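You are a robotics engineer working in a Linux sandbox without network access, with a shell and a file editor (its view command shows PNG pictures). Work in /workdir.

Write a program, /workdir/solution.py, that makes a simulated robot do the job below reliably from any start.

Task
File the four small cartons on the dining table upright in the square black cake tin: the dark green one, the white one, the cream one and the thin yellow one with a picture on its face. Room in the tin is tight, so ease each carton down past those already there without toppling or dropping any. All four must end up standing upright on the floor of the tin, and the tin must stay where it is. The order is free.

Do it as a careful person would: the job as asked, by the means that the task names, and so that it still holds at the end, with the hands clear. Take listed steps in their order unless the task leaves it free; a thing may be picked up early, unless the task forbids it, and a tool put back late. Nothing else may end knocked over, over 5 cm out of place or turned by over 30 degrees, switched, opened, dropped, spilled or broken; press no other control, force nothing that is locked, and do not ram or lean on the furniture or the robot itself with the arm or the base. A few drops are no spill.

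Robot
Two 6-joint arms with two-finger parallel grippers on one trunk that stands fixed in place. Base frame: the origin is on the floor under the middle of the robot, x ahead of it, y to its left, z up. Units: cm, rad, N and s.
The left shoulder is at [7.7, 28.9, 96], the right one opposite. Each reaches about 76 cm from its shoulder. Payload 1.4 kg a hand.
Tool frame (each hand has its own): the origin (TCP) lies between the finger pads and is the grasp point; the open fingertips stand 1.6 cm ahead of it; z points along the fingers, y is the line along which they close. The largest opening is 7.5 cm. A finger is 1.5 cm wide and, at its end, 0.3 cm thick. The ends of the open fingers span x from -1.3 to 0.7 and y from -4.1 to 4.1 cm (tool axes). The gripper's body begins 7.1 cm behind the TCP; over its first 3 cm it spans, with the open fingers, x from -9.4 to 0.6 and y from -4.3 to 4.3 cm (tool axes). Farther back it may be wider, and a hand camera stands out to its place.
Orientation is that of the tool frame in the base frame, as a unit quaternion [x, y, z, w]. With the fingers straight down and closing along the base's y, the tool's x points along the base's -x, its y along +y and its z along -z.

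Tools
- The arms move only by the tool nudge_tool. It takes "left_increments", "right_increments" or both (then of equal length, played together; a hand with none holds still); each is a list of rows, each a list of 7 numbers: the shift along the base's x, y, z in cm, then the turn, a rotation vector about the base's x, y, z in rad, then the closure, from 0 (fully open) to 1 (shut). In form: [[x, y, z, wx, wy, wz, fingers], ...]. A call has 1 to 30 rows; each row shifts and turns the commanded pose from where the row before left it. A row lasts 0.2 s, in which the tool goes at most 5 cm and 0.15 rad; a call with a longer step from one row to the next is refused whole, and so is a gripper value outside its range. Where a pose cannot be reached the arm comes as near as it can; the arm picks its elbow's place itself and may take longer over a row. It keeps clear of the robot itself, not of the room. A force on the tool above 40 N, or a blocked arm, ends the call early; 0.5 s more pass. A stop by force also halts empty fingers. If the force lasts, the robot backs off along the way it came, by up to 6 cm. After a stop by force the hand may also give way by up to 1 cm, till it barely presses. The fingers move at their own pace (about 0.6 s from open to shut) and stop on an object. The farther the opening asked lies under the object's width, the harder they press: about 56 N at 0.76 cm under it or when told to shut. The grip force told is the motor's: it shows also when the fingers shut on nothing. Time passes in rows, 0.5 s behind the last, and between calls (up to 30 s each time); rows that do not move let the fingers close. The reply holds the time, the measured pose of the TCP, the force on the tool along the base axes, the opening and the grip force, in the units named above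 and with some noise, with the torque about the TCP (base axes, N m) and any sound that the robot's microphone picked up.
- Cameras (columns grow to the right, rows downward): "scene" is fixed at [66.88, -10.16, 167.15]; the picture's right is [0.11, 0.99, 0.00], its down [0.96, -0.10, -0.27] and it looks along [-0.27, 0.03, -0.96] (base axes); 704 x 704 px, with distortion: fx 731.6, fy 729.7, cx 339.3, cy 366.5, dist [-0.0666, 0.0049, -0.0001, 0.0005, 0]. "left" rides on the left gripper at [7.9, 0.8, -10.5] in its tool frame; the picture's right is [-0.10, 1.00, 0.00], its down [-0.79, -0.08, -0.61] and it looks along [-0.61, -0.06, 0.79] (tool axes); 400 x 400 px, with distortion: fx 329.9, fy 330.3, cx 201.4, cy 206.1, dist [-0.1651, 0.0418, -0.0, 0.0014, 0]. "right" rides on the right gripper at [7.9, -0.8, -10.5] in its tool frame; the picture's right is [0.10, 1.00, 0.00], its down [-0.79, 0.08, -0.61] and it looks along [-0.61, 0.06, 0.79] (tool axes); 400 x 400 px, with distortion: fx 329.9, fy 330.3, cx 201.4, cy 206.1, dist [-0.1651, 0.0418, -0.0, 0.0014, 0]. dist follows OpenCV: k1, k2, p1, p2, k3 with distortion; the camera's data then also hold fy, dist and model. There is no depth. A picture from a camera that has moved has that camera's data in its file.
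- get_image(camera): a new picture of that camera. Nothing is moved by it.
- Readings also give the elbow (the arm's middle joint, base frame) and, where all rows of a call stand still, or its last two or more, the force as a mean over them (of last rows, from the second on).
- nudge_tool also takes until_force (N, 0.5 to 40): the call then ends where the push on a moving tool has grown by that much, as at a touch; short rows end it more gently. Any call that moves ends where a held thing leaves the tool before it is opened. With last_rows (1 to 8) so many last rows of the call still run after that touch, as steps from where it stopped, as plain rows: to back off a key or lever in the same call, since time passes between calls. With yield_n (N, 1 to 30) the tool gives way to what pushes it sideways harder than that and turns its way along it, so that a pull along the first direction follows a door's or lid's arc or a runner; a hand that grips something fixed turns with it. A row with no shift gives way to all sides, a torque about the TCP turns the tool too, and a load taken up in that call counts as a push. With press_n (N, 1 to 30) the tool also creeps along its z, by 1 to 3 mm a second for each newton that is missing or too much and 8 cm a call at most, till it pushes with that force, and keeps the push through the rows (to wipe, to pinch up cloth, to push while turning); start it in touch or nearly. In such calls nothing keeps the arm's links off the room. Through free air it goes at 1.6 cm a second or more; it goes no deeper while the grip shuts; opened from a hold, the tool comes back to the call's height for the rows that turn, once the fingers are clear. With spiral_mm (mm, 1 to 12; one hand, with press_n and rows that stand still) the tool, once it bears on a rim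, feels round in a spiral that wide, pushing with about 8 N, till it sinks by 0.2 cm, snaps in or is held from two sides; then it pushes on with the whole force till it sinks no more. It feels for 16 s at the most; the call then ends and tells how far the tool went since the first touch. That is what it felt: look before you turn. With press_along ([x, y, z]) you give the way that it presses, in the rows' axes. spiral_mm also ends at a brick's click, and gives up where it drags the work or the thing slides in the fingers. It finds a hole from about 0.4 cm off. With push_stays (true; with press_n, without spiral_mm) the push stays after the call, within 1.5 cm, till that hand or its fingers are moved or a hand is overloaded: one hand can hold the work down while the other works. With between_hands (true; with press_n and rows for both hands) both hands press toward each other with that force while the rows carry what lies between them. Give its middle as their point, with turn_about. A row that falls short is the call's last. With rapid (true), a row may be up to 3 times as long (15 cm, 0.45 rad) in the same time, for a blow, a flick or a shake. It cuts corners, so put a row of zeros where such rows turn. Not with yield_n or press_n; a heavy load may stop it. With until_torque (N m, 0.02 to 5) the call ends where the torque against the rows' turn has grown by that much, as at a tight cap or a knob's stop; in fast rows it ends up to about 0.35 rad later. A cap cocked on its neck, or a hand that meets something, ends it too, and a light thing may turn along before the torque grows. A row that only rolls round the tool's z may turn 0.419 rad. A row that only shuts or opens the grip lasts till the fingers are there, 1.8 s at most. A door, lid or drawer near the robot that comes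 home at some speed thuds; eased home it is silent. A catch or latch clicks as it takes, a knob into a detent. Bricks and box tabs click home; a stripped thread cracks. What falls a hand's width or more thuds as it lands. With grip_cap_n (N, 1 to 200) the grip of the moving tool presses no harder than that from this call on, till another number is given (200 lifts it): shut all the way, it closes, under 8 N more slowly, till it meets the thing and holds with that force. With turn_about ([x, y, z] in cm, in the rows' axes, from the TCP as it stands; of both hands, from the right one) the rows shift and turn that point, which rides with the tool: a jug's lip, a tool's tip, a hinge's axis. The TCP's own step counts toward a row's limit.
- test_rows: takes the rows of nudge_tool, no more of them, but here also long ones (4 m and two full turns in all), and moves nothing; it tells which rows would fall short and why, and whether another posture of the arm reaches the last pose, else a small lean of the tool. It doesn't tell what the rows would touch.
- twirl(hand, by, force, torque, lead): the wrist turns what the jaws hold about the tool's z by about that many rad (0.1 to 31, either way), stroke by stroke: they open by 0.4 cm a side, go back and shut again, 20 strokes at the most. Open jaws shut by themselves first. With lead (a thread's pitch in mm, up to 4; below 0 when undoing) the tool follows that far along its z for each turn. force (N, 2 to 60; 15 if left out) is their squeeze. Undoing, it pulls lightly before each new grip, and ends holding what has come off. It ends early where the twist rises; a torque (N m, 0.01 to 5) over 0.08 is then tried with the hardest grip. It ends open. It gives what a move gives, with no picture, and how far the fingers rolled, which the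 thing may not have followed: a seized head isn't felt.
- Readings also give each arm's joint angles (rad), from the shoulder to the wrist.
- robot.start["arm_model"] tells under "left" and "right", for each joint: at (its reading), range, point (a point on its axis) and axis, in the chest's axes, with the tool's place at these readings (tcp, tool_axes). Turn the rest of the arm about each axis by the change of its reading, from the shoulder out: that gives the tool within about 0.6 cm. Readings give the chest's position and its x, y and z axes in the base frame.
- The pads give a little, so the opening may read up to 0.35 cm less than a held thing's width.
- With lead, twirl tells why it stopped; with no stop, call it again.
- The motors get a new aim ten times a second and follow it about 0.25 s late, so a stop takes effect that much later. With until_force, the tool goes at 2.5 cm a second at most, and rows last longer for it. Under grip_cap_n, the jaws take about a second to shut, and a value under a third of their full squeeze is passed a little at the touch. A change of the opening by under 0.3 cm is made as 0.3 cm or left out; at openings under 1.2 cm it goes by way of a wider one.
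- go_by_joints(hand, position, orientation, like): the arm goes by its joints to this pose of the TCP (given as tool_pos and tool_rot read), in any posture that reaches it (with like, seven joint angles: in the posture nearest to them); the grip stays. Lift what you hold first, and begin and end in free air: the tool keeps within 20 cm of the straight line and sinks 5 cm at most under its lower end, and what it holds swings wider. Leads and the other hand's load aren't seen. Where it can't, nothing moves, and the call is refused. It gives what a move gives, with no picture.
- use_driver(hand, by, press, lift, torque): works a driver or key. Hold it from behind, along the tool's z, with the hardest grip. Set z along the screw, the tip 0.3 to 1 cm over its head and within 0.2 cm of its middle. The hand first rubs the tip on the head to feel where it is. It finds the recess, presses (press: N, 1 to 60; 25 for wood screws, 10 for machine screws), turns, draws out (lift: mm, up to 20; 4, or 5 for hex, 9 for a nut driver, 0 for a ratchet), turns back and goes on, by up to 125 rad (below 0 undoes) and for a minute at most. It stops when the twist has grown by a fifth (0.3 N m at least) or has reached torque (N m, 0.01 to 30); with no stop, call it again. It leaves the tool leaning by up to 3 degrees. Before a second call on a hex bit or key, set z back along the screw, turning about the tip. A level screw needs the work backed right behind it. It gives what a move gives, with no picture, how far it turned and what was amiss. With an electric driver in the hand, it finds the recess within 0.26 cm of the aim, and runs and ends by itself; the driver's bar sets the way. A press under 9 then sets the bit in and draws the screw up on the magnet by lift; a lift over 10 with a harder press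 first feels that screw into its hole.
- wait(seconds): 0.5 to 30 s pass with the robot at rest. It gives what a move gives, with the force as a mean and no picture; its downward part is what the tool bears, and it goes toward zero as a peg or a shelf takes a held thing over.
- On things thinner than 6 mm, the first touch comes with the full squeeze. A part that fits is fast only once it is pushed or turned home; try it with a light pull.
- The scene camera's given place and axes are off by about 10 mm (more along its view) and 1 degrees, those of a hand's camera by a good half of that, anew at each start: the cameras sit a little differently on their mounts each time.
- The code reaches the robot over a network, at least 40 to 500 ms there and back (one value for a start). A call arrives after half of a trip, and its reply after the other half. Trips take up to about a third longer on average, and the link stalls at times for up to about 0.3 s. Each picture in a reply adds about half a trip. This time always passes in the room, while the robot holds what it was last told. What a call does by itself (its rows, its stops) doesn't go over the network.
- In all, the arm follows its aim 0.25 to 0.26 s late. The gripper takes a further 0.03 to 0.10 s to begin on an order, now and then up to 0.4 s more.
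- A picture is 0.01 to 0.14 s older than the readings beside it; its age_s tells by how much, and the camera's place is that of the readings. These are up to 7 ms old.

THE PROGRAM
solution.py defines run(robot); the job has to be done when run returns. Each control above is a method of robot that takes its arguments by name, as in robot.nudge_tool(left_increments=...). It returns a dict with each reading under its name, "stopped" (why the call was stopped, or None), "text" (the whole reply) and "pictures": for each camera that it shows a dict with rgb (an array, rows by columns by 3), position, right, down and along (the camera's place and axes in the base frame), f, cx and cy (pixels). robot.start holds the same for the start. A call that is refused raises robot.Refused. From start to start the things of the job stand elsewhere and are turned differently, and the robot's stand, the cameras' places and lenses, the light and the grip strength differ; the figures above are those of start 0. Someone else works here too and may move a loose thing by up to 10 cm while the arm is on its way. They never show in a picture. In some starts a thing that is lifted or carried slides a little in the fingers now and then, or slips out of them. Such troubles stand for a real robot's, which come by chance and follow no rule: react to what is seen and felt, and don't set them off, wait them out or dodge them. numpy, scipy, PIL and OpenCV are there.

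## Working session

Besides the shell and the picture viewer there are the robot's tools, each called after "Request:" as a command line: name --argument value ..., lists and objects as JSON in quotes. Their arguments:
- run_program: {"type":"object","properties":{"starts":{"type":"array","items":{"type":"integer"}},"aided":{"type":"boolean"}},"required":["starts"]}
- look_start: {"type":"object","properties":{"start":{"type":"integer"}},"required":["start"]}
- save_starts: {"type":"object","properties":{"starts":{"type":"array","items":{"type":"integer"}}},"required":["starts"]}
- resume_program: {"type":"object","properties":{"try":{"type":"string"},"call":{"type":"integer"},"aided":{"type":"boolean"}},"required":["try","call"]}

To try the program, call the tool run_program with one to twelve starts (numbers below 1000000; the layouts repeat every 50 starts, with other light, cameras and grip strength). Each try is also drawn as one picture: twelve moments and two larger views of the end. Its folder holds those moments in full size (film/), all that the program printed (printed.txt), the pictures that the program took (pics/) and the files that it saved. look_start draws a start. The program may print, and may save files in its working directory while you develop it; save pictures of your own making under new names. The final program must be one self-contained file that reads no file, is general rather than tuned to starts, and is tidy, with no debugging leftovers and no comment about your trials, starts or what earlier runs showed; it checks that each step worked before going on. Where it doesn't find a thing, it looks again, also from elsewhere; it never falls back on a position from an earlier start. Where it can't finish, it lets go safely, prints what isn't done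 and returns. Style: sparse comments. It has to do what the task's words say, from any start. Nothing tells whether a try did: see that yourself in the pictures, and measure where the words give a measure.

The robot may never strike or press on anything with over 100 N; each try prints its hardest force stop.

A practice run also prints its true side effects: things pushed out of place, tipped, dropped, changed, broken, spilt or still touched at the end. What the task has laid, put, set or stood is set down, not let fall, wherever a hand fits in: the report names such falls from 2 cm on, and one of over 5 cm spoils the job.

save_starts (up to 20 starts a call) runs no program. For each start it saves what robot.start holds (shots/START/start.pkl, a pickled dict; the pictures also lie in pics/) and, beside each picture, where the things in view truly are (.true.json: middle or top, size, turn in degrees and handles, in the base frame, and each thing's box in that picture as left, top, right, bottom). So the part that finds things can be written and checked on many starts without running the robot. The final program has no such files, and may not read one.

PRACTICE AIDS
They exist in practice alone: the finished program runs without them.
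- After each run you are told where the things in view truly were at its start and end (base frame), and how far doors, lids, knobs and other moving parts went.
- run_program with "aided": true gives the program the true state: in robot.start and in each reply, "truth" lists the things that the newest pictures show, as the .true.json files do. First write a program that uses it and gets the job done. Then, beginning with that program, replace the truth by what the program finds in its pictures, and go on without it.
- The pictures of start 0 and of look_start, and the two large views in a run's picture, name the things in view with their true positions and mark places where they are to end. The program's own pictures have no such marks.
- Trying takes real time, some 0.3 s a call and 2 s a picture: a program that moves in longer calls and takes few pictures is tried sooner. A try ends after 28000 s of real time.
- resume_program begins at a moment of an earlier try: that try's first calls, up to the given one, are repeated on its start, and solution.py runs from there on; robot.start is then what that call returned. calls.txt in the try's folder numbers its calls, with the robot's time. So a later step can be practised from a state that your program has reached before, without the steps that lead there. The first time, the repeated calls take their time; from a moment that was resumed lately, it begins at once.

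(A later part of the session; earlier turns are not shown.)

```bash
cd /workdir/dev; cat p2_print.py | cut -c1-200; cat p3_vision.py p3b_fit.py
```

```text
# The print on the cartons in four greys, 64 pixels a row: four tops, then four fronts and the back, on their sides.
PRINT = np.frombuffer(zlib.decompress(base64.b64decode(
    "eNrtXI1ypiAMdJf3f+f7IAkEAQXtNzedwkxtT10I4WeTEO84dtlllwM3/+7dKYWBBAL0rc8lQB+EQHnHfvfK5yXgUwk+r3/qiX98KhQQcMR78VGI"
    "9aXn5/Yj9vMjNTDVGKIgIkb4PEOqNFbCDj5VGtuQZo4kyKHdQIWnPav7LzLHR1T5aQ+iMFqx9i806kbUHew3jqxKQK/2l93bZZddXpawyy67JKap"
    "bwEr+Ei0H46MHKwkLPVB2ByM1Agqy4NN+1AD4cOaiYwFz8zhiLdpdggaPJGoMQohVkemcEFFayIxMuJffbxogbIrRJpNJggzPtUnN8NZWdKx2E1K"
    "7ZRbsd+Ua7pLu4wK325K3NN5l1122eUvlmfbP4yTWahRfGmKR3vdSPLS5XUo1UXaTJ4w1Spw5NcYAEy8nVgUEQgl3YhXThbelktD4BEvCIoZIO4z"
    "xQSg2DfZfSYO9vEIihfGp/Fxgw89+TM+WQ4ZDzEmxLyg+PlN++mm2hARb/0XQ0x0k60fnvFp/ETLpBhdgFpwEpTQquNoQKySXXbZZZdd/gr9X+z6"
    "H4KRh6junTnmwmk9hH6OQvT5nlKQxPm7cuBIZkFkakA96MRo6RoFSV73kU4Z2MqhTKmmgTC/vxeDBzkKgGOAjy9ovCD3JFE2xTKREIFEAtpgiQQL"
    "Cj7fg+DVLIl9OHr2k74gUQc6zhe82CSKR6vAQ1tJLJ9MMRxiSwjhp5qD6m/T/y67yJJ3R3DrZeO/hI871nO8ObCL+NSmoxeu4dNGLO6v7LFr+BIg"
    "FiDFibvDZ8+QzllfwctJ9aHn7zAB+vKzh7f21foglaPRjClP41qOuJP+THjaYNRwM2NOeFo1ifzoYhkNXC8DfJBYfebHqoLUvXPFYpSwjL8pT0L+"
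    "dfPM6Qf9/stRQX5M9x7pfXZ2x9/mbyu/Kp4DvNNfGXv3HukraOXPeGZD0Y8ffQkd/aPov7ZNaBWd8M38geHR4tkU4Fp+PbSZxiPvP9Zqzmfp4k/y"
    "s+jftr1T/8cVnOd/PX4Y4Xk7fv6labzvux+nZXx3/TEfpp3wcPLDLO8Bnld4nWqCJzv4jv7z/ofytCe/PQ4jvJ+20tHO/nm6X+2/LLsbyXYDRXf/"
    "9cuIwQ4uT+t8kj+LN5Qq4AP+LeO3jnd7NR/wd4VnmKDPK/tnyoDZ9t//xW8PaJcfDsDVptoyvOTNvmj/bYDn1fnQq/5ryOwNHngT4HJ4MwOD/7k4"
    "QUVxerSqRGj60w1cVhFU6Tfz8VwSpd7XOMZDPRiU+CAsnXiiAmmr1p/usZMSiN1GN3+5suWa3DgZwCmOaZ7nOHbJov88/djrAPrzk6p/mh4rA/Ye"
    "H0r7Zf2a3GZX8lr+ZB2iuJJV+7zWn0S4JbrLak5iavxocqPrP/N2+M1sLLYsM1Q6P7Uu/frTWLW4YrxcP/VROvJZSDVUnNsA3h2PA6+2Tyf/w+Yl"
    "0v9m/3uVgsjAfb6wy++24d7ZRl/Fh9+OD9/Hh9+P54l3Nbo93z5W2P8H8M60GeC7fgmL/56DqEM8e3g9H9cwonxzN4r99PFiJh+ZN0f4LrFpq571"
    "V9rPHqOJvyx/+T7Tsh6H48cRPqmAyXZ5oD8N3unJzwWeY/2l3A5c9r8//829svRIhMf6OzSNdWn8fFT4ZvwG4me7Xu3cNXz5hlVC6WP5B+tPs1/l"
    "m9M0DYb6785/CxXrCsTi/uGk02zdJbzbPx6tP0rg3HqPa/2P2y+xSC7p31703s3a/vGd/X96/d7gyafts/V9V/r/Lf7mL7c/uPF/2/7mLXARD0te"
    "sfDUGl6+3LQjR67iZVPN/LmMz7Gm9ARv8MF/5TmNh8NzHU+UWir9j8JYjf5ZlOiTkMacd0E55ySmpUrMhyiZPpysJJNnR38+k2EUMzus/8P5y2Hs"
    "tgR8jSCt/1NnQUxBWz8XKv3XuQM3eJ7GnzP0jxywzzFc9izcC/3pBlASfB5EHUMJPRf510KxZmFV+Dp36G4S8zz/bqvgkY9u6vY7KhzNviOnXvBi"
    "/g17UM5Lhvq/0gD9eVEbNM99H59clAM7r79JzYNFAo+fHTT4LgQ+mn/2sePT+Xuhvwm2Lolt5DLezT/yCV4PyEI5eiQXzFBK2ABP43cs/2cE8UD/"
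    "Do9H+nPtE4/woeDxzn7PKZb/13/gL29/nz8tb0B+4Miwsg44NaUvjLcS9Bqsz7sdLCVhV3Yv6ezfu0WFnLBAL+r0NMpfdFnLA/xF8gUzceXvuDmN"
    "Z/Z+ir66NsSV2U3HuotriPDJ/1xdg5px28zB+eYPZ5lW1XCm/zW+ereDbxOMrrI6Rvi6gpUDe3ZCcVhJGOvYZMOEs9F5Rf2EK/hOJsls/0f6G0+W"
    "cfuPKYLDSO68/kJYcav748cX8i9Fcs/6X2m+s4qIlwOAS1/0XhpLR3pFl3ze/svxC2BP/qv6zvrv6a+injNkYv3U+L67yJ9Yf61feOutTBnVuef0"
    "v37QqP2u/bZN3iflH5a90Mo="
)), np.uint8).reshape(-1, 64).astype(np.float32)


@functools.cache
def print_edges(name):
    """Edge rows of a carton's print, each followed by its face's normal and its scale in cm."""
    index, half, grain, rows = list(CARTONS).index(name), HALF[name], 0.04, []
    faces = ((PRINT[32 * index:][:32], (1, 0, 0), (0, -1, 0)),
             (PRINT[128 + 48 * index:][:48].T, (1, 0, 0), (0, 0, -1)),
             (PRINT[320:].T, (-1, 0, 0), (0, 0, -1)))
    for tile, right, down in faces:
        axes, normal = np.array([right, down], float), np.cross(down, right)
        extent = np.abs(axes) @ half
        size = np.round(2 * extent / grain).astype(int)
        for scale in (0.06, 0.12, 0.24, 0.48):
            smooth = cv2.GaussianBlur(cv2.resize(tile, size), (0, 0), scale / grain)
            gy, gx = np.gradient(smooth)
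            slope = np.hypot(gx, gy)
            spots = np.dstack(np.indices(slope.shape)[::-1])
            ahead = unit(np.dstack([gx, gy]))
            places = (spots + 0.5) / size * 2 * extent - extent
            ridge = (slope >= sample(slope, spots + ahead)) & (slope >= sample(slope, spots - ahead))
            slope *= ridge & (np.abs(places) < extent - 1.6 * scale).all(2)
            least = max(0.4 * slope.max(), 0.12 * grain / scale)
            while slope.max() > least:
                y, x = np.unravel_index(slope.argmax(), slope.shape)
                direction = np.cross(ahead[y, x] @ axes, normal)
                rows.append(np.r_[places[y, x] @ axes + normal * half, direction, 1, normal, scale])
                cv2.circle(slope, (int(x), int(y)), int((0.1 + 1.4 * scale) / grain), 0, -1)
    return np.array(rows)
# ---------------------------------------------------------------- pictures and edge models

OPPONENT = np.array([[0.33, 0.34, 0.33], [0.5, -0.5, 0.0], [0.25, 0.25, -0.5]], np.float32)


def sample(image, pixels):
    shape = pixels.shape[:-1] + image.shape[2:]
    if not pixels.size:
        return np.zeros(shape, np.float32)
    flat = pixels.reshape(-1, pixels.shape[-2], 2).astype(np.float32)
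    return cv2.remap(image, flat, None, cv2.INTER_LINEAR).reshape(shape)


def edge_field(image, valid, blur):
    """Colour slopes along x and y, their noise floor, and the contrast-free field of edges and slopes."""
    smooth = cv2.GaussianBlur(image, (0, 0), blur)
    gx, gy = (cv2.Sobel(smooth, -1, dx, 1 - dx) * valid[..., None] / 8 for dx in (1, 0))
    xx, yy, xy = (gx * gx).sum(2), (gy * gy).sum(2), (gx * gy).sum(2)
    floor = 2 * np.sqrt(np.median((xx + yy)[valid > 0])) + 0.5 / blur
    power = xx + yy + np.float32(floor ** 2)
    field = np.dstack([(xx - yy) / power, 2 * xy / power, gx[..., 0] / power ** 0.5, gy[..., 0] / power ** 0.5])
    if blur < 2:  # soft shading is no edge
        shading = sum((cv2.GaussianBlur(slope, (0, 0), 2.5 * blur) ** 2).sum(2) for slope in (gx, gy))
        field *= np.clip(4 - 4 * np.sqrt(shading / power), 0, 1)[..., None]
    return gx, gy, floor, field


def field_weights(normals, signed):
    nx, ny = normals.T
    weights = [(nx * nx - ny * ny) * ~signed, 2 * nx * ny * ~signed, nx * signed, ny * signed]
    return np.column_stack(weights).astype(np.float32)


def camera_pose(picture):
    axes = np.column_stack([picture["right"], picture["down"], picture["along"]])
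    return frame(picture["position"], Rotation.from_matrix(axes).as_matrix())


class View:
    """An undistorted picture with its edge fields."""

    def __init__(self, picture, source="scene"):
        self.source, self.key = source, (source, "mount") if source in HANDS else source
        rows, columns = picture["rgb"].shape[:2]
        pad = 16
        self.f, self.centre = picture["f"], np.array([picture["cx"], picture["cy"]]) + pad
        lens = np.array([[self.f, 0, picture["cx"]], [0, picture.get("fy", self.f), picture["cy"]], [0, 0, 1]])
        ideal = np.array([[self.f, 0, self.centre[0]], [0, self.f, self.centre[1]], [0, 0, 1]])
        u, v = cv2.initUndistortRectifyMap(lens, np.array(picture.get("dist", [0] * 5), float), None, ideal,
                                           (columns + 2 * pad, rows + 2 * pad), cv2.CV_32FC1)
        colours = picture["rgb"].astype(np.float32) @ OPPONENT.T
        self.image = cv2.remap(colours, u, v, cv2.INTER_CUBIC, borderMode=cv2.BORDER_REPLICATE)
        self.valid = ((u > 2) & (u < columns - 3) & (v > 2) & (v < rows - 3)).astype(np.float32)
        self.nominal = camera_pose(picture)  # DEV
        self.scales = {}

    def project(self, points):
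        return self.f * points[..., :2] / np.maximum(points[..., 2:], 0.5) + self.centre

    def edges(self, blur):
        if blur not in self.scales:
            self.scales[blur] = edge_field(self.image, self.valid, blur)
        return self.scales[blur]


# An edge is a row: point, direction, and 1 where it is known to be darker on its right (seen from the camera).

def line(start, end, eye, step, signed=0):
    """Edge rows along a segment, about `step` radians apart as seen from the eye."""
    count = int(np.linalg.norm(unit(start - eye) - unit(end - eye)) / step) + 1
    points = start + np.outer((np.arange(count) + 0.5) / count, end - start)
    return np.column_stack([points, np.tile(np.r_[unit(end - start), signed], (count, 1))])


def carry_edges(pose, rows):
    return np.column_stack([carry(pose, rows[:, :3]), rows[:, 3:6] @ pose[:3, :3].T, rows[:, 6]])


def carton_edges(name, eye, f, blur):
    half, rows = HALF[name] - 0.025, []  # the edges are rounded
    for axis in range(3):
        i, j = (axis + 1) % 3, (axis + 2) % 3
        for a, b in itertools.product((-1, 1), repeat=2):
            if a * eye[i] > half[i] or b * eye[j] > half[j]:
                ends = np.zeros((2, 3))
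                ends[:, i], ends[:, j], ends[:, axis] = a * half[i], b * half[j], np.array([-0.94, 0.94]) * half[axis]
                rows.append(line(*ends, eye, (2 + 1.5 * blur) / f))
    marks = print_edges(name)
    sight = eye - marks[:, :3]
    facing = (unit(sight) * marks[:, 7:10]).sum(1)
    slant = facing / np.linalg.norm(np.cross(unit(sight), marks[:, 3:6]), axis=1)
    size = marks[:, 10] * f * slant / np.linalg.norm(sight, axis=1) / np.hypot(blur, 0.7)
    rows.append(marks[(facing > 0.2) & (size > 0.7) & ((size < 1.4) | (marks[:, 10] < 0.1)), :7])
    return np.vstack(rows)


def tin_ring(half, radius, height, eye, step):
    angles = np.linspace(0, np.pi / 2, 5)
    quarter = radius * np.column_stack([np.cos(angles), np.sin(angles), 0 * angles])
    quarter += (half - radius, half - radius, height)
    ring = np.vstack([quarter @ spin(2, k * np.pi / 2).T for k in range(4)])
    edges = np.vstack([line(b, a, eye, step, 1) for a, b in zip(ring, np.roll(ring, -1, 0))])
    outward = np.cross(UP, edges[:, 3:6])
    nearness = ((eye - edges[:, :3]) * outward).sum(1) / max(eye[2] - height, 0.1)
    return edges, outward, nearness


def tin_edges(eye, f, blur):
    """The outer and inner edge of the rim, the far edge of the floor and the outline of the rounded foot."""
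    step = (2 + 1.5 * blur) / f
    outer, _, nearness = tin_ring(10.04, 2.47, 4.4, eye, step)
    outer[:, 6] = nearness < 0.2
    inner, _, nearness = tin_ring(9.2, 1.65, 4.46, eye, step)
    inner[:, 6] = nearness < 0
    rim = np.vstack([outer, inner[((nearness < 0) | (nearness > 0.5)) & (blur < 3)]])
    steepness = unit(eye - rim[:, :3])[:, 2]
    rim[:, 6] *= steepness > 0.65  # seen at a slant, the rim may shine
    floor, _, nearness = tin_ring(8.76, 1.3, 1.1, eye, step)
    floor = floor[(nearness < -0.1) & (nearness > -0.9) & (eye[2] > 15)] * (1, 1, 1, -1, -1, -1, 1)
    foot, outward, nearness = tin_ring(9.19, 1.9, 0.78, eye, step)
    foot[:, :3] += 0.75 * (unit(np.cross(eye - foot[:, :3], foot[:, 3:6])) - outward)
    rows = np.vstack([rim[steepness > 0.22], floor, foot[nearness > 0.3]])
    return rows[np.linalg.norm(eye - rows[:, :3], axis=1) > 9]


def agreement(view, blur, pixels, normals, signed):
    """How well the picture bears out each edge, from -1 to 1."""
    return np.einsum("...nk,nk->...n", sample(view.edges(blur)[3], pixels), field_weights(normals, signed))


def edge_offsets(view, blur, pixels, normals, signed, reach):
    """Distance along each normal to the likeliest edge in the picture, and its weight."""
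    steps = np.linspace(-2.5 * reach, 2.5 * reach, 21)
    along = pixels + steps[:, None, None] * normals
    gx, gy, floor, _ = view.edges(blur)
    slope = sample(gx, along) * normals[:, :1] + sample(gy, along) * normals[:, 1:]
    strength = np.where(signed, slope[..., 0], np.linalg.norm(slope, axis=-1))
    before, at, after = strength[:-2], strength[1:-1], strength[2:]
    trust = np.clip(agreement(view, blur, along[1:-1], normals, signed), 0, 1) * ((at > before) & (at >= after))
    liking = trust * (np.maximum(at, 0) / floor) ** 0.3 * np.exp(-0.5 * (steps[1:-1, None] / (1.3 * reach)) ** 2)
    best = liking.argmax(0), np.arange(len(pixels))
    bend = np.minimum(before[best] - 2 * at[best] + after[best], -1e-6)
    shift = np.clip(0.5 * (before[best] - after[best]) / bend, -0.5, 0.5)
    return steps[1:-1][best[0]] + shift * (steps[1] - steps[0]), trust[best]
def finger_edges(width, eye, f, blur):
    outlines = [(FINGER_OUTLINE + (0, width / 2, 0)) * (1, side, 1) for side in (1, -1)]
    return np.vstack([line(a, b, eye, (4 + 1.5 * blur) / f) for points in outlines for a, b in zip(points, points[1:])])


def thing_edges(name, eye, f, blur):
    return tin_edges(eye, f, blur) if name == "tin" else carton_edges(name, eye, f, blur)


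Fit = collections.namedtuple("Fit", "change information quality count score")


def align(view, edges, pose, spread, screens=()):
    """Fits a body's edges to the picture, starting from its pose in the camera frame and that pose's covariance.

    edges(blur) gives the body's edge rows; screens are solids, in the camera frame, that hide them.
    """
    edges, stiffness = functools.cache(edges), np.linalg.inv(spread)

    def project(change, blur):
        placed, rows = moved(pose, change), edges(blur)
        points = carry(placed, rows[:, :3])
        shown = (points[:, 2] > 2) & (sample(view.valid, view.project(points)) > 0.99)
        for screen in screens:
            shown &= ~blocked(points, np.zeros(3), screen)
        rows, points = rows[shown], points[shown]
        depth = points[:, 2, None, None]
        flow = view.f / depth * (placed[:2, :3] - points[:, :2, None] / depth * placed[2, :3])
        normals = unit((flow @ rows[:, 3:6, None])[:, ::-1, 0] * (1, -1))
        flow = np.concatenate([flow, np.cross(rows[:, None, :3], flow)], 2)
        return view.project(points), normals, rows[:, 6] > 0, flow

    def refine(change, coarsest):
        for blur, reach in ((2.5, 2.5), (1.5, 2), (1.5, 1.4), (0.9, 1.1), (0.9, 0.9)):
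            if blur > coarsest:
                continue
            pixels, normals, signed, flow = project(change, blur)
            offsets, trust = edge_offsets(view, blur, pixels, normals, signed, reach)
            slopes, step = np.einsum("ni,nij->nj", normals, flow), np.zeros(6)
            for tolerance in (1.0, 0.7, 0.5, 0.5):
                weights = trust / (1 + ((offsets - slopes @ step) / (tolerance * reach)) ** 2) / (2 * reach) ** 2
                information = slopes.T @ (weights[:, None] * slopes)
                step = np.linalg.solve(information + stiffness, slopes.T @ (weights * offsets) - stiffness @ change)
            change = change + step
        borne = agreement(view, blur, *project(change, blur)[:3])
        return Fit(change, information, borne.sum() / max(len(borne), 1), len(borne),
                   (borne - 0.3).sum() - 0.7 * change @ stiffness @ change)

    def search(centre, blur, window, trials):
        """Refines the three best places that random trial finds within about `window` pixels of the centre."""
        pixels, normals, signed, flow = project(centre, blur)
        flow = flow.reshape(-1, 6)
        metric, guesses, starts = flow.T @ flow / max(len(pixels), 1), centre[None], []
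        for kept, count, firmness, radius in ((1, trials, 0.7, window), (60, 12, 2.7, blur), (30, 12, 11, blur / 2.2)):
            steps = rng.normal(size=(kept, count, 6)) * (np.arange(count) > 0)[:, None]
            scatter = np.linalg.cholesky(np.linalg.inv(firmness * stiffness + metric / radius ** 2))
            guesses = (guesses[:kept, None] + steps @ scatter.T).reshape(-1, 6)
            shifted = pixels + ((guesses - centre) @ flow.T).reshape(len(guesses), -1, 2)
            scores = agreement(view, blur, shifted, normals, signed).sum(1)
            scores -= 0.4 * (guesses @ stiffness * guesses).sum(1)
            best = np.arange(count) if kept == 1 else scores.reshape(kept, count).argmax(1) + count * np.arange(kept)
            guesses = guesses[best[np.argsort(-scores[best])]]
        for guess in guesses:
            if len(starts) < 3 and all((guess - other) @ metric @ (guess - other) > 2 * blur ** 2 for other in starts):
                starts.append(guess)
        return [refine(start, blur) for start in starts]

    rng, flow = np.random.default_rng(0), project(np.zeros(6), 1.5)[3]
    if len(flow) < 12:
        return Fit(np.zeros(6), np.zeros((6, 6)), 0, len(flow), 0)
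    doubt = np.sqrt((flow @ spread * flow).sum() / len(flow))
    fits = [refine(np.zeros(6), 1.5)]
    if doubt > 9:
        fits += search(np.zeros(6), 2.5 if doubt < 18 else 4.0, np.inf, 1500 if doubt < 30 else 4000)
    fits += search(max(fits, key=lambda fit: fit.score).change, 1.5, 6, 1000 if doubt > 5 else 200)
    return max(fits, key=lambda fit: fit.score)


def sightings(view, camera, name, rest, count):
    """Likely poses of a thing that rests a given way up, found by sliding its top over a plan of the table."""
    scale, low, size = 4.0, np.array([10.0, -55.0]), (330, 400)
    middle = 0 if name == "tin" else np.abs(rest[2]) @ HALF[name]
    top = TABLE + (4.4 if name == "tin" else 2 * middle)
    plan = np.dstack([*(np.indices(size).T / scale + low).T, np.full(size, top)])
    points = carry(inverse(camera), plan)
    pixels = view.project(points)
    valid = (sample(view.valid, pixels) > 0.99) & (points[..., 2] > 2)
    if valid.sum() < 100:
        return []
    field = edge_field(sample(cv2.GaussianBlur(view.image, (0, 0), 0.7), pixels), valid.astype(np.float32), 0.9)[3]
    rows = thing_edges(name, rest.T @ (0, 0, 1000), 1000 * scale, 0.9)
    reach = int(np.linalg.norm((rows[:, :3] @ rest.T)[:, :2], axis=1).max() * scale) + 2
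    field = cv2.copyMakeBorder(field, *[reach] * 4, cv2.BORDER_CONSTANT)
    yaws = np.radians(np.arange(0, 90, 3) if name == "tin" else np.arange(0, 360, 7.5))
    scores = []
    for yaw in yaws:
        rotation, kernel = spin(2, yaw) @ rest, np.zeros((2 * reach + 1, 2 * reach + 1, 4), np.float32)
        spots = np.round(rows[:, :3] @ rotation.T * scale).astype(int) + reach
        normals = (rows[:, 3:6] @ rotation.T)[:, :2] * (1, -1)
        np.add.at(kernel, (spots[:, 0], spots[:, 1]), field_weights(normals, rows[:, 6] > 0))
        scores.append(cv2.matchTemplate(field, kernel, cv2.TM_CCORR))
    best, turns, poses = np.max(scores, 0), yaws[np.argmax(scores, 0)], []
    for _ in range(count):
        i, j = np.unravel_index(best.argmax(), best.shape)
        poses.append(frame((*plan[i, j, :2], TABLE + middle), spin(2, turns[i, j]) @ rest))
        cv2.circle(best, (int(j), int(i)), int(1.5 * scale), -1e6, -1)
    return poses
```

```bash
cd /workdir/dev; cat p4_world.py
```

```text
# ---------------------------------------------------------------- what is known of the world

TIN_WALLS = corners((TIN_INNER, -TIN_HALF, 0), (TIN_HALF, TIN_HALF, TIN_RIM + 0.1)) @ spin(2, np.arange(4) * np.pi / 2)
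RESTS = [np.eye(3), spin(0, -np.pi / 2), spin(0, np.pi / 2), spin(1, np.pi / 2), spin(1, -np.pi / 2), spin(0, np.pi)]


def variances(*sigmas):
    return np.diag(np.repeat(sigmas, 6 // len(sigmas)) ** 2.0)


def own_axes(pose, spread):
    axes = twists(frame((0, 0, 0), pose[:3, :3]))
    return axes.T @ spread @ axes


def upright(pose):
    return pose[..., 2, 2] > 0.98


def in_tin(pose, tin):
    return np.abs((inverse(tin) @ pose)[..., :2, 3]).max(-1) < TIN_INNER


class World:
    """One Kalman filter over the errors of the cameras and arms and the poses of the tin and the cartons.

    A held carton's pose is kept in the frame of the tool that holds it.
    """

    def __init__(self, start):
        keys = ["scene", "wobble", "tin", *CARTONS, *itertools.product(HANDS, ("joints", "base", "mount"))]
        self.slot = {key: slice(6 * i, 6 * i + 6) for i, key in enumerate(keys)}
        self.cov = np.zeros((6 * len(keys),) * 2)
        self.value, self.held, self.reversed, self.readings = {}, {}, set(), start
        self.put("scene", camera_pose(start["pictures"]["scene"]), variances(1, 1, 1.5, 0.015, 0.015, 0.015))
        self.put("wobble", np.eye(4), variances(0, 0))
        for hand in HANDS:
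            mount = inverse(self.tool_read(hand)) @ camera_pose(start["pictures"][hand])
            self.put((hand, "mount"), mount, variances(0.6, 0.01))
            self.distrust(hand)

    def distrust(self, hand):
        """Drops all that has been learnt about an arm's errors."""
        self.put((hand, "joints"), np.zeros(6), variances(0.025, 0.025, 0.025, 0.05, 0.04, 0.05))
        self.put((hand, "base"), np.eye(4), variances(0.8, 0.003))
        # The joints' errors show in the hand's turn far more than in its place.
        points, axes, tool = arm_chain(hand, arm_joints(hand, pointing((45, -10 * HANDS[hand], 88), 0, 0.4))[0])
        mix = np.eye(len(self.cov))
        mix[self.slot[hand, "base"], self.slot[hand, "joints"]][:3] = np.cross(axes, points - tool[:3, 3]).T
        self.cov = mix @ self.cov @ mix.T

    def put(self, key, value, spread):
        slot = self.slot[key]
        self.cov[slot], self.cov[:, slot] = 0, 0
        self.value[key], self.cov[slot, slot] = value, spread

    def rest(self, name, pose, shift, twist):
        """Notes a thing as lying flat on the table or in the tin, near the given pose."""
        axis = np.abs(pose[2, :3]).argmax()
        rotation = Rotation.align_vectors([UP * np.sign(pose[2, axis])], [pose[:3, axis]])[0].as_matrix() @ pose[:3, :3]
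        height = TABLE
        if name != "tin":
            height += HALF[name][axis] + TIN_FLOOR * ("tin" in self.value and in_tin(pose, self.value["tin"]))
        self.held.pop(name, None)
        self.put(name, frame((*pose[:2, 3], height), rotation), variances(0, 0))
        self.loosen(name, variances(shift, shift, 0.02, 0.002, 0.002, twist))

    def grip(self, name, hand):
        """Notes a carton as held: squared up and centred between the fingers."""
        pose = inverse(self.tool(hand)) @ self.value[name]
        axis = np.abs(pose[1, :3]).argmax()
        rotation = Rotation.align_vectors([(0, np.sign(pose[1, axis]), 0)], [pose[:3, axis]])[0].as_matrix()
        self.held[name] = hand
        self.put(name, frame(pose[:3, 3] * (1, 0, 1), rotation @ pose[:3, :3]), variances(0, 0))
        self.loosen(name, variances(0.1, 0.05, 0.1, 0.01, 0.02, 0.01))

    def loosen(self, name, spread):
        """Adds doubt, given along the axes of the frame that a thing's pose is kept in."""
        self.cov[self.slot[name], self.slot[name]] += own_axes(self.value[name], spread)

    def slippage(self, name, sideways, swing):
        """How a held carton may have slid down or sideways between the pads and swung about them."""
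        down = self.tool(self.held[name])[2, :3] * (1, 0, 1)
        spread = variances(sideways, 0.02, sideways, 0.002, swing, 0.002)
        spread[:3, :3] += np.outer(down, down)
        motion = twists(inverse(self.value[name]))
        return motion @ spread @ motion.T

    def forget(self, name):
        self.value.pop(name, None)
        self.held.pop(name, None)

    def unknown(self):
        return [name for name in ("tin", *CARTONS) if name not in self.value]

    def things(self):
        return {name: self.value[name] for name in ("tin", *CARTONS) if name in self.value and name not in self.held}

    def tool_read(self, hand):
        readings = self.readings
        return frame(readings[hand + "_tool_pos"], Rotation.from_quat(readings[hand + "_tool_rot"]).as_matrix())

    def joints_read(self, hand):
        return np.delete(self.readings[hand + "_joint angles"], 2)

    def width(self, hand):
        return self.readings[hand + "_grip_width"]

    def joints_for(self, hand, poses):
        """The joint readings at which the tool truly has these poses."""
        return arm_joints(hand, inverse(self.value[hand, "base"]) @ poses)[0] - self.value[hand, "joints"]

    def leeway(self, hand, poses):
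        """How far the poses are from the joints' ends, in radians; a cm of spare reach counts as 0.06."""
        q, spare = arm_joints(hand, inverse(self.value[hand, "base"]) @ poses)
        q = q - self.value[hand, "joints"]
        room = np.minimum(q - JOINT_LOW, JOINT_HIGH - q).min(-1)
        return np.minimum(room, 0.06 * (spare - 0.3))

    def tool_at(self, hand, q):
        return self.value[hand, "base"] @ arm_chain(hand, q + self.value[hand, "joints"])[2]

    def tool(self, hand):
        return self.tool_at(hand, self.joints_read(hand))

    def locate(self, key):
        """The pose of a camera, a tool or a thing, and how it moves with the filter's state."""
        if key in HANDS:
            base = self.value[key, "base"]
            points, axes, _ = arm_chain(key, self.joints_read(key) + self.value[key, "joints"])
            pose, motion = self.tool(key) @ self.value["wobble"], np.zeros((6, len(self.cov)))
            motion[:, self.slot[key, "joints"]] = twists(base) @ np.vstack([np.cross(points, axes).T, axes.T])
            motion[:, self.slot[key, "base"]], motion[:, self.slot["wobble"]] = twists(base), twists(pose)
            return pose, motion
        carrier = key[0] if isinstance(key, tuple) else self.held.get(key)
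        pose, motion = self.locate(carrier) if carrier else (np.eye(4), np.zeros((6, len(self.cov))))
        pose = pose @ self.value[key]
        motion[:, self.slot[key]] = twists(pose)
        return pose, motion

    def unhidden(self, view, name, pose):
        """A function that gives, for a blur, the edges of a thing that the other things and the arms leave in sight."""
        eye = self.locate(view.key)[0][:3, 3]
        own_eye = carry(inverse(pose), eye[None])[0]
        if name in HANDS:
            return lambda blur: finger_edges(self.width(name), own_eye, view.f, blur)
        screens = [solid(carry(self.locate(other)[0], corners(-HALF[other] - 0.1, HALF[other] + 0.1)))
                   for other in CARTONS if other != name and other in self.value]
        if name != "tin" and "tin" in self.value:
            screens += [solid(wall) for wall in carry(self.value["tin"], TIN_WALLS)]
        arms = [arm_spheres(hand, self.joints_read(hand)) for hand in HANDS if hand != view.source]
        centres, radii = np.hsplit(np.vstack(arms), [3])
        facing = np.array([-1, -1, 1]) if name in self.reversed else np.ones(3)

        def edges(blur):
            rows = thing_edges(name, own_eye * facing, view.f, blur) * np.r_[facing, facing, 1]
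            points = carry(pose, rows[:, :3])
            sights = points - eye
            share = np.clip((centres - eye) @ sights.T / (sights ** 2).sum(1), 0, 1)
            hidden = (np.linalg.norm(eye + share[..., None] * sights - centres[:, None], axis=2) < radii).any(0)
            for screen in screens:
                hidden |= blocked(points, eye, screen)
            return rows[~hidden]
        return edges

    def match(self, view, name, pose=None, slack=0, company=()):
        """Fits a thing, or a hand's fingers, to the picture from where it is believed or supposed to be.

        The things in its company are fitted along with it, as one body.
        """
        camera, camera_motion = self.locate(view.key)
        pose, motion = self.locate(name) if pose is None else (pose, 0)
        relation = twists(inverse(pose)) @ (motion - camera_motion)
        spread = relation @ self.cov @ relation.T + variances(0.04, 0.006) + slack
        screens = []
        if view.source in HANDS and name not in HANDS:
            screens = [solid(carry(inverse(self.value[view.key]), part))
                       for part in gripper_solids(self.width(view.source))]
        parts = [(inverse(pose) @ at, self.unhidden(view, key, at))
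                 for key, at in [(name, pose)] + [(other, self.value[other]) for other in company]]

        def edges(blur):
            return np.vstack([carry_edges(at, part(blur)) for at, part in parts])
        return align(view, edges, inverse(camera) @ pose, spread, screens), relation, spread

    def absorb(self, fit, relation, spread, noise=0):
        curvature = variances(np.linalg.norm(fit.change[:3]) * np.linalg.norm(fit.change[3:]), 0)
        gain = self.cov @ relation.T @ np.linalg.inv(spread + curvature)
        remaining = np.linalg.inv(np.linalg.inv(spread) + np.linalg.solve(np.eye(6) + np.dot(fit.information, noise),
                                                                        fit.information))
        self.cov -= gain @ (spread - remaining) @ gain.T
        self.cov = (self.cov + self.cov.T) / 2
        change = gain @ fit.change
        for key, value in self.value.items():
            step = change[self.slot[key]]
            self.value[key] = value + step if value.ndim == 1 else moved(value, step)

    def follow(self, view, name, learn=True):
        """Tells whether a thing shows at its place, or None where too little of it could, and learns from it."""
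        match = self.match(view, name)
        if match[0].count < 25:
            return None
        if name in CARTONS and match[0].quality < 0.75:
            self.reversed ^= {name}
            other = self.match(view, name)
            if other[0].quality > 0.6 and other[0].score > match[0].score + 6:
                log(f"   flip {name} q {match[0].quality:.2f} -> {other[0].quality:.2f}")  # DEV
                match = other
            else:
                self.reversed ^= {name}
        slacks = []
        if name in self.held:
            slacks = [self.slippage(name, 0.1, 0.15)] + [self.slippage(name, 1.0, 0.4)] * bool(match[0].quality < 0.6)
        elif view.source == "scene" and match[0].quality < 0.78 and match[0].count > 65:
            slacks = [own_axes(self.value[name], variances(1.0, 1.0, 0.02, 0.002, 0.002, 0.2))]
        for slack in slacks:
            fit = self.match(view, name, slack=slack)[0]
            if fit.quality > max(0.62, match[0].quality + 0.06) and fit.score > match[0].score + 8:
                log(f"   loose {name} {fit.change.round(2)} q {match[0].quality:.2f} -> {fit.quality:.2f}")  # DEV
                self.put(name, moved(self.value[name], fit.change), slack)
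                match = self.match(view, name)
        self.notes[name] = match[0]  # DEV
        if match[0].quality > 0.5 and learn:
            self.absorb(*match)
        return bool(match[0].quality > 0.5)

    def digest(self, view):
        """Learns from a picture; tells for each thing whether it showed where it should."""
        self.put("wobble", np.eye(4), variances(0.05, 0.002))
        self.notes = {}  # DEV
        camera, things, shown, learn = inverse(self.locate(view.key)[0]), self.things(), {}, True

        def detail(name):
            points = carry(camera @ things[name], self.unhidden(view, name, things[name])(2.5)[:, :3])
            return (sample(view.valid, view.project(points)) * (points[:, 2] > 2)).sum() / (3 if name == "tin" else 1)

        names = sorted(things, key=detail, reverse=True)
        if view.source in HANDS:
            slot = self.slot[view.source, "joints"]
            self.cov[slot, slot] += variances(0.001, 0.002)
            held = [name for name, hand in self.held.items() if hand == view.source]
            if held:
                self.cov[self.slot[held[0]], self.slot[held[0]]] += self.slippage(held[0], 0.3, 0.15) / 100
                shown[held[0]] = self.follow(view, held[0])
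            else:
                match = self.match(view, view.source)
                self.notes["fingers"] = match[0]  # DEV
                if match[0].quality > 0.7:
                    self.absorb(*match)
            if names:
                match = self.match(view, names[0], slack=variances(0.1, 0.005), company=names[1:])
                learn = match[0].quality > 0.42 and match[0].count > 50
                self.notes["all"] = match[0]  # DEV
                if learn:
                    self.absorb(*match, variances(0.15, 0.01))
        return shown | {name: self.follow(view, name, learn) for name in names}

    def find(self, view, rests, least):
        """Searches the whole picture for things whose place is unknown."""
        camera, found = self.locate(view.key)[0], []
        for name in self.unknown():
            for rest in RESTS[:1] if name == "tin" else rests:
                for pose in sightings(view, camera, name, rest, 4):
                    for flip in (0, np.pi)[:1 if name == "tin" else 2]:
                        start = frame(pose[:3, 3], spin(2, flip) @ pose[:3, :3])
                        slack = own_axes(start, variances(0.3, 0.3, 0.3, 0.01, 0.01, 0.08))
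                        edges = self.unhidden(view, name, start)
                        fit = align(view, edges, inverse(camera) @ start, slack)
                        if fit.quality > least and fit.count > 40:
                            found.append((fit.quality + 0.001 * fit.score, name, moved(start, fit.change)))
        for _, name, pose in sorted(found, key=lambda entry: -entry[0]):
            taken = [other[:2, 3] for key, other in self.things().items() if key != "tin"]
            if name not in self.value and (name == "tin" or all(np.linalg.norm(pose[:2, 3] - at) > 2.2 for at in taken)):
                self.rest(name, pose, 2.0, 0.1)
                log(f'   found {name} {_:.2f} at {pose[:3, 3].round(1)} up {pose[2, :3].round(1)}')  # DEV
                self.absorb(*self.match(view, name))
```

```bash
cd /workdir/dev; cat p5_plan.py
```

```text
# ---------------------------------------------------------------- planning

# An obstacle is an upright box that reaches down to the table: x, y, yaw, half length, half width, top.
TRUNK = [(4, 0, 0, 12.7, 44, 85.8), (0, 0, 0, 4, 4, 200), (6, 30, 0, 7, 7, 104), (6, -30, 0, 7, 7, 104)]
SPREAD, EXTRA_MOVE, GIVE_UP = 2.0, 3.0, 60.0
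Move = collections.namedtuple("Move", "name hand grasp place")


def hand_spheres(hand, width):
    """Centres and radii in the tool frame: the body and the camera first, then the fingers."""
    rack = [(x, y, -7.9, 1.9) for x in (-0.9, -4.4, -7.9) for y in (-4, -1.3, 1.3, 4)]
    camera = [(8.9, -0.8 * HANDS[hand], -11.7, 2.1)] + [(x, 0, -12, 1) for x in (2.5, 4.5, 6.5)]
    sections = ((1.45, 0.16, (-0.4, 0.5)), (0, 0.26, (-1.6, 0.5)), (-1.5, 0.42, (-2.4, 0.4)),
                (-3, 0.66, (-3.2, -1.4, 0.25)), (-4.5, 0.95, (-4, -2, 0.05)), (-6, 1.2, (-6, -3, -0.1)))
    fingers = [(x, side * (width / 2 + r), z, r) for z, r, xs in sections for x in xs for side in (1, -1)]
    return np.array(rack + camera + [(-4.4, 0, -13, 3.6), (-4.4, 0, -17.5, 4.5)] + fingers)


def carton_spheres(name):
    grid = np.array(list(itertools.product(np.linspace(-1, 1, 7), (-1, 0, 1), np.linspace(-1, 1, 5))))
    points = grid[(np.abs(grid) == 1).sum(1) >= 2] * HALF[name]
    return np.column_stack([points, np.zeros(len(points))])


def placed(poses, spheres):
    centres = carry(poses, spheres[..., :3])
    return np.concatenate([centres, np.broadcast_to(spheres[..., 3:], centres.shape[:-1] + (1,))], -1).astype(np.float32)


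def obstacles(name, pose):
    if name == "tin":
        walls = pose @ frame((0, 0, 0), spin(2, np.arange(4) * np.pi / 2)) @ frame((9.3, 0, 0))
        return [(*wall[:2, 3], np.arctan2(wall[1, 0], wall[0, 0]), 0.8, TIN_HALF, TABLE + TIN_RIM) for wall in walls]
    first, second, third = np.argsort(np.abs(pose[2, :3]))
    yaw = np.arctan2(pose[1, first], pose[0, first]) % np.pi
    box = (*pose[:2, 3], yaw, HALF[name][first], HALF[name][second], pose[2, 3] + HALF[name][third])
    return [tuple(np.round(box, 2))]


def surroundings(world, but=None):
    return TRUNK + [box for name, pose in world.things().items() if name != but for box in obstacles(name, pose)]


def gap(spheres, obstacle):
    x, y, yaw, length, width, top = map(float, obstacle)
    dx, dy, cos, sin = spheres[..., 0] - x, spheres[..., 1] - y, float(np.cos(yaw)), float(np.sin(yaw))
    beyond = (np.abs(dx * cos + dy * sin) - length, np.abs(dy * cos - dx * sin) - width, spheres[..., 2] - top)
    return (np.sqrt(sum(np.maximum(part, 0) ** 2 for part in beyond)) - spheres[..., 3]).min(-1)


def risk(room):
    return np.where(room > 0.25, 3 * np.exp((0.25 - np.maximum(room, 0)) / 0.4), np.inf)


def strain(world, hand, tools):
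    room = world.leeway(hand, tools)
    return np.where(room > 0.04, 2 * np.exp(-np.maximum(room, 0) / 0.08), np.inf)


def span(name, grasp):
    return 2 * HALF[name][np.abs(grasp[:3, 1]).argmax()]


def opening(name, grasp):
    return min(OPEN, span(name, grasp) + SPREAD)


def grasps(name, rotation):
    """Tool poses, in a carton's frame, that take it from above as it rests, each with what speaks against it."""
    half, level = HALF[name], np.argsort(np.abs(rotation[2]))
    for (across, along), side in itertools.product(itertools.permutations(level[:2]), (1, -1)):
        if 2 * half[across] > OPEN:
            continue
        ahead, tall = side * rotation[:, along], half[level[2]]
        tight = {6: 1.2, 7: 3.5}.get(round(2 * half[across]), 0)
        for tilt, offset in itertools.product(np.radians(np.arange(-40, 71, 10)), (-0.5, 0, 0.5)):
            if offset and half[along] < 2.5 or offset > 0 and level[2] == 2 and tilt > 0:
                continue
            position = ahead * offset * half[along] + UP * max(tall - 2.2, 2.15 - tall)
            grasp = frame((0, 0, 0), rotation.T) @ pointing(position, np.arctan2(ahead[1], ahead[0]), tilt)
            yield grasp, tight + 0.3 * abs(offset) + 0.6 * (tilt - 0.45) ** 2


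def slots(name, tin):
    room = TIN_FLAT - HALF[name][:2] - 0.9
    grid = itertools.product(range(4), (-1, 0, 1), np.linspace(-1, 1, 7))
    return [tin @ frame((0, 0, TIN_FLOOR + HALF[name][2]), spin(2, quarter * np.pi / 2)) @ frame((*(room * (u, v)), 0))
            for quarter, u, v in grid]


class Ways:
    """How one carton can get into the tin: directly, or set down on the way to take it anew."""

    def __init__(self, world, name, spots):
        self.name, self.holder, start = name, world.held.get(name), world.locate(name)[0]
        rests = [np.eye(3)]
        if start[2, 2] < 0.7:
            rests.append(max(RESTS, key=lambda rest: rest[2] @ start[2, :3]))
        options = [option for rest in rests for option in grasps(name, rest)]
        if self.holder:
            options.insert(0, (inverse(world.value[name]), 0))
        in_slots = slots(name, world.value["tin"])
        aside = [frame((*spot, TABLE + np.abs(rest[2]) @ HALF[name]), spin(2, yaw) @ rest)
                 for spot in spots for rest in rests for yaw in np.arange(12) * np.pi / 6]
        self.places, self.slots = np.array([start] + in_slots + aside), range(1, 1 + len(in_slots))
        self.footprints = placed(self.places, carton_spheres(name))
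        self.takes, costs, spheres = [], [], []
        for hand, (index, (grasp, cost)) in itertools.product(HANDS, enumerate(options)):
            own = placed(grasp, hand_spheres(hand, opening(name, grasp)))
            tools = self.places @ grasp
            around = placed(self.places, own)
            cost = cost + np.maximum(strain(world, hand, tools), strain(world, hand, frame((0, 0, 6)) @ tools)) / 2
            cost += risk((around[..., 2] - around[..., 3]).min(-1) - TABLE + 0.2) + np.where(tools[:, 2, 2] > 0, np.inf, 0)
            if self.holder:
                cost[0] = 0 if (hand, index) == (self.holder, 0) else np.inf
            inside = np.linalg.norm(np.maximum(np.abs(own[:18, :3]) - HALF[name], 0), axis=1) - own[:18, 3]
            if (inside.min() > 0.6 or self.holder and index == 0) and np.isfinite(cost).any():
                self.takes.append((hand, grasp))
                costs.append(cost)
                spheres.append(around[np.isfinite(cost)])
        self.base, self.spheres = np.array(costs, np.float32), np.concatenate(spheres)
        self.usable, self.among = np.isfinite(self.base), functools.cache(self.among)
        self.base = self.costs(TRUNK + obstacles("tin", world.value["tin"]))

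    def among(self, obstacle):
        cost = np.zeros(self.base.shape, np.float32)
        cost[self.usable] = risk(gap(self.spheres, obstacle))
        cost[:, 1:] += risk(gap(self.footprints[1:], obstacle))
        if self.holder:
            cost[:, 0] = 0
        return cost

    def costs(self, boxes):
        return sum(map(self.among, boxes), self.base)

    def chains(self, boxes, length):
        """For each number of moves, the cost of reaching each place, and of holding the carton each way before it."""
        cost, steps = self.costs(boxes), []
        holding = cost[:, 0]
        for _ in range(length):
            reaching = (holding[:, None] + cost).min(0)
            reaching[0] = np.inf
            steps.append((holding, reaching))
            holding = (reaching + cost).min(1) + EXTRA_MOVE
        return cost, steps

    def first_move(self, boxes, slot):
        cost, steps = self.chains(boxes, 3)
        place = slot
        for count in range(np.argmin([reaching[slot] for _, reaching in steps]), -1, -1):
            take = (steps[count][0] + cost[:, place]).argmin()
            if count:
                place = (steps[count - 1][1] + cost[take]).argmin()
        return Move(self.name, *self.takes[take], self.places[place])


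def plan(world, names, spots):
    """The next move of the best order and arrangement found for the named cartons, or None."""
    ways = {name: Ways(world, name, spots) for name in names}
    boxes = {name: obstacles(name, pose)[0] for name, pose in world.things().items() if name != "tin"}
    staying = [box for name, box in boxes.items() if name not in names]

    @functools.cache
    def slot_costs(name, others):
        steps = ways[name].chains(staying + list(others), 2 if upright(ways[name].places[0]) else 3)[1]
        return np.min([reaching for _, reaching in steps], 0)

    @functools.cache
    def slot_box(name, slot):
        return obstacles(name, ways[name].places[slot])[0]

    def prospect(entry):
        cost, done, filled, _ = entry
        return cost + sum(min(GIVE_UP, slot_costs(name, filled)[ways[name].slots].min())
                          for name in names if name not in done)

    beam, finished = [(0, frozenset(), frozenset(), ())], []
    for _ in names:
        children = {}
        for cost, done, filled, steps in beam:
            for name in [name for name in world.held if name not in done] or [n for n in names if n not in done]:
                waiting = {boxes[other] for other in names if other != name and other not in done and other in boxes}
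                prices = slot_costs(name, filled | waiting)
                for slot in ways[name].slots:
                    key = done | {name}, filled | {slot_box(name, slot)}
                    if cost + prices[slot] < children.get(key, (np.inf,))[0]:
                        children[key] = cost + prices[slot], *key, steps + ((name, slot),)
        beam = sorted(sorted(children.values(), key=lambda entry: entry[0])[:2500], key=prospect)[:40]
        finished += [(cost + GIVE_UP * (len(names) - len(done)), steps) for cost, done, _, steps in beam]
    if not finished:
        return None
    cost, steps = min(finished)
    name, slot = steps[0]
    move = ways[name].first_move([box for other, box in boxes.items() if other != name], slot)
    plan.last = cost, steps, ways  # DEV
    return move


def raised(pose, height):
    return frame((0, 0, height)) @ pose


def bearing(hand, position):
    return np.arctan2(position[1] + 30 * HANDS[hand], position[0] - 6)


def route(world, hand, goal, least):
    """Tool poses that lead from above the tool to at least `least` above the goal, or None where there is no way."""
    start, share, rng = world.tool(hand), np.linspace(0, 1, 25), np.random.default_rng(0)
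    held = [name for name, holder in world.held.items() if holder == hand]
    spheres = np.vstack([hand_spheres(hand, world.width(hand))] +
                        [placed(world.value[name], carton_spheres(name)) for name in held])
    headings = []
    for pose in (start, goal):
        radial = bearing(hand, pose[:3, 3])
        headings.append(radial + (np.arctan2(-pose[0, 1], pose[1, 1]) - radial + np.pi) % (2 * np.pi) - np.pi)
    swing = headings[1] - headings[0]
    rest = turn_vector(spin(2, -swing) @ goal[:3, :3] @ start[:3, :3].T)
    turns = spin(2, share * swing) @ Rotation.from_rotvec(np.outer(share, rest)).as_matrix() @ start[:3, :3]

    def rooms_at(poses):
        around = placed(poses, spheres)
        above_table = (around[..., 2] - around[..., 3]).min(-1) - TABLE
        return np.array([gap(around, box) for box in surroundings(world)] + [above_table])

    least_leeway = min(0.01, world.leeway(hand, start) - 0.01)
    least_room = min(0.6, rooms_at(start).min() - 0.05)

    def tried(shapes):
        first = start[:3, 3] + np.maximum(shapes[:, None, :1], 0) * UP
        last = goal[:3, 3] + np.maximum(shapes[:, None, 1:2], least) * UP
        bulge = np.sin(np.pi * share)[:, None] * shapes[:, None, 2:]
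        poses = frame(first + share[:, None] * (last - first) + bulge, turns)
        rooms, tight = rooms_at(poses).min(2), world.leeway(hand, poses).min(1)
        length = np.linalg.norm(np.diff(poses[..., :3, 3], axis=1), axis=2).sum(1)
        length += (first - start[:3, 3])[:, 0, 2] + (last - goal[:3, 3])[:, 0, 2]
        cost = 0.03 * length + 3 * np.exp(((1 if held else 2) - rooms) / 0.7).sum(0) + 2 * np.exp(-tight / 0.06)
        cost += 1000 * ((tight < least_leeway) | (rooms.min(0) < least_room))
        return shapes[cost.argmin()], poses[cost.argmin()], cost.min()

    best = tried(rng.normal((7, 7, 0, 0, 1), (6, 6, 5, 5, 3), (160, 5)))
    for scatter in (2.5, 1.2):
        best = tried(best[0] + rng.normal(0, scatter, (60, 5)) * (np.arange(60) > 0)[:, None])
    return best[1] if best[2] < 1000 else None


def viewpoint(world, hand, target, aside):
    """A tool pose, well above things, from which the hand's camera sees the target; None if there is none."""
    heading, tilt, distance = np.reshape(np.meshgrid(np.linspace(-1, 1, 11), np.linspace(0, 0.7, 8),
                                                     np.arange(20, 42, 3)), (3, -1))
    turns = pointing(np.zeros(3), bearing(hand, target) + heading, tilt)[:, :3, :3]
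    eyes = target - turns @ unit(np.array([-0.42, 0, 0.91])) * distance[:, None]
    poses = frame(eyes - turns @ world.value[hand, "mount"][:3, 3], turns)
    around = placed(poses, hand_spheres(hand, OPEN))
    room = np.min([gap(around, box) for box in TRUNK] + [(around[..., 2] - around[..., 3]).min(1) - TABLE - 10], 0)
    cost = 3 * strain(world, hand, poses) + risk(room - 4) + 2 * (heading - aside) ** 2 + ((distance - 26) / 12) ** 2
    return poses[cost.argmin()] if np.isfinite(cost.min()) else None
```

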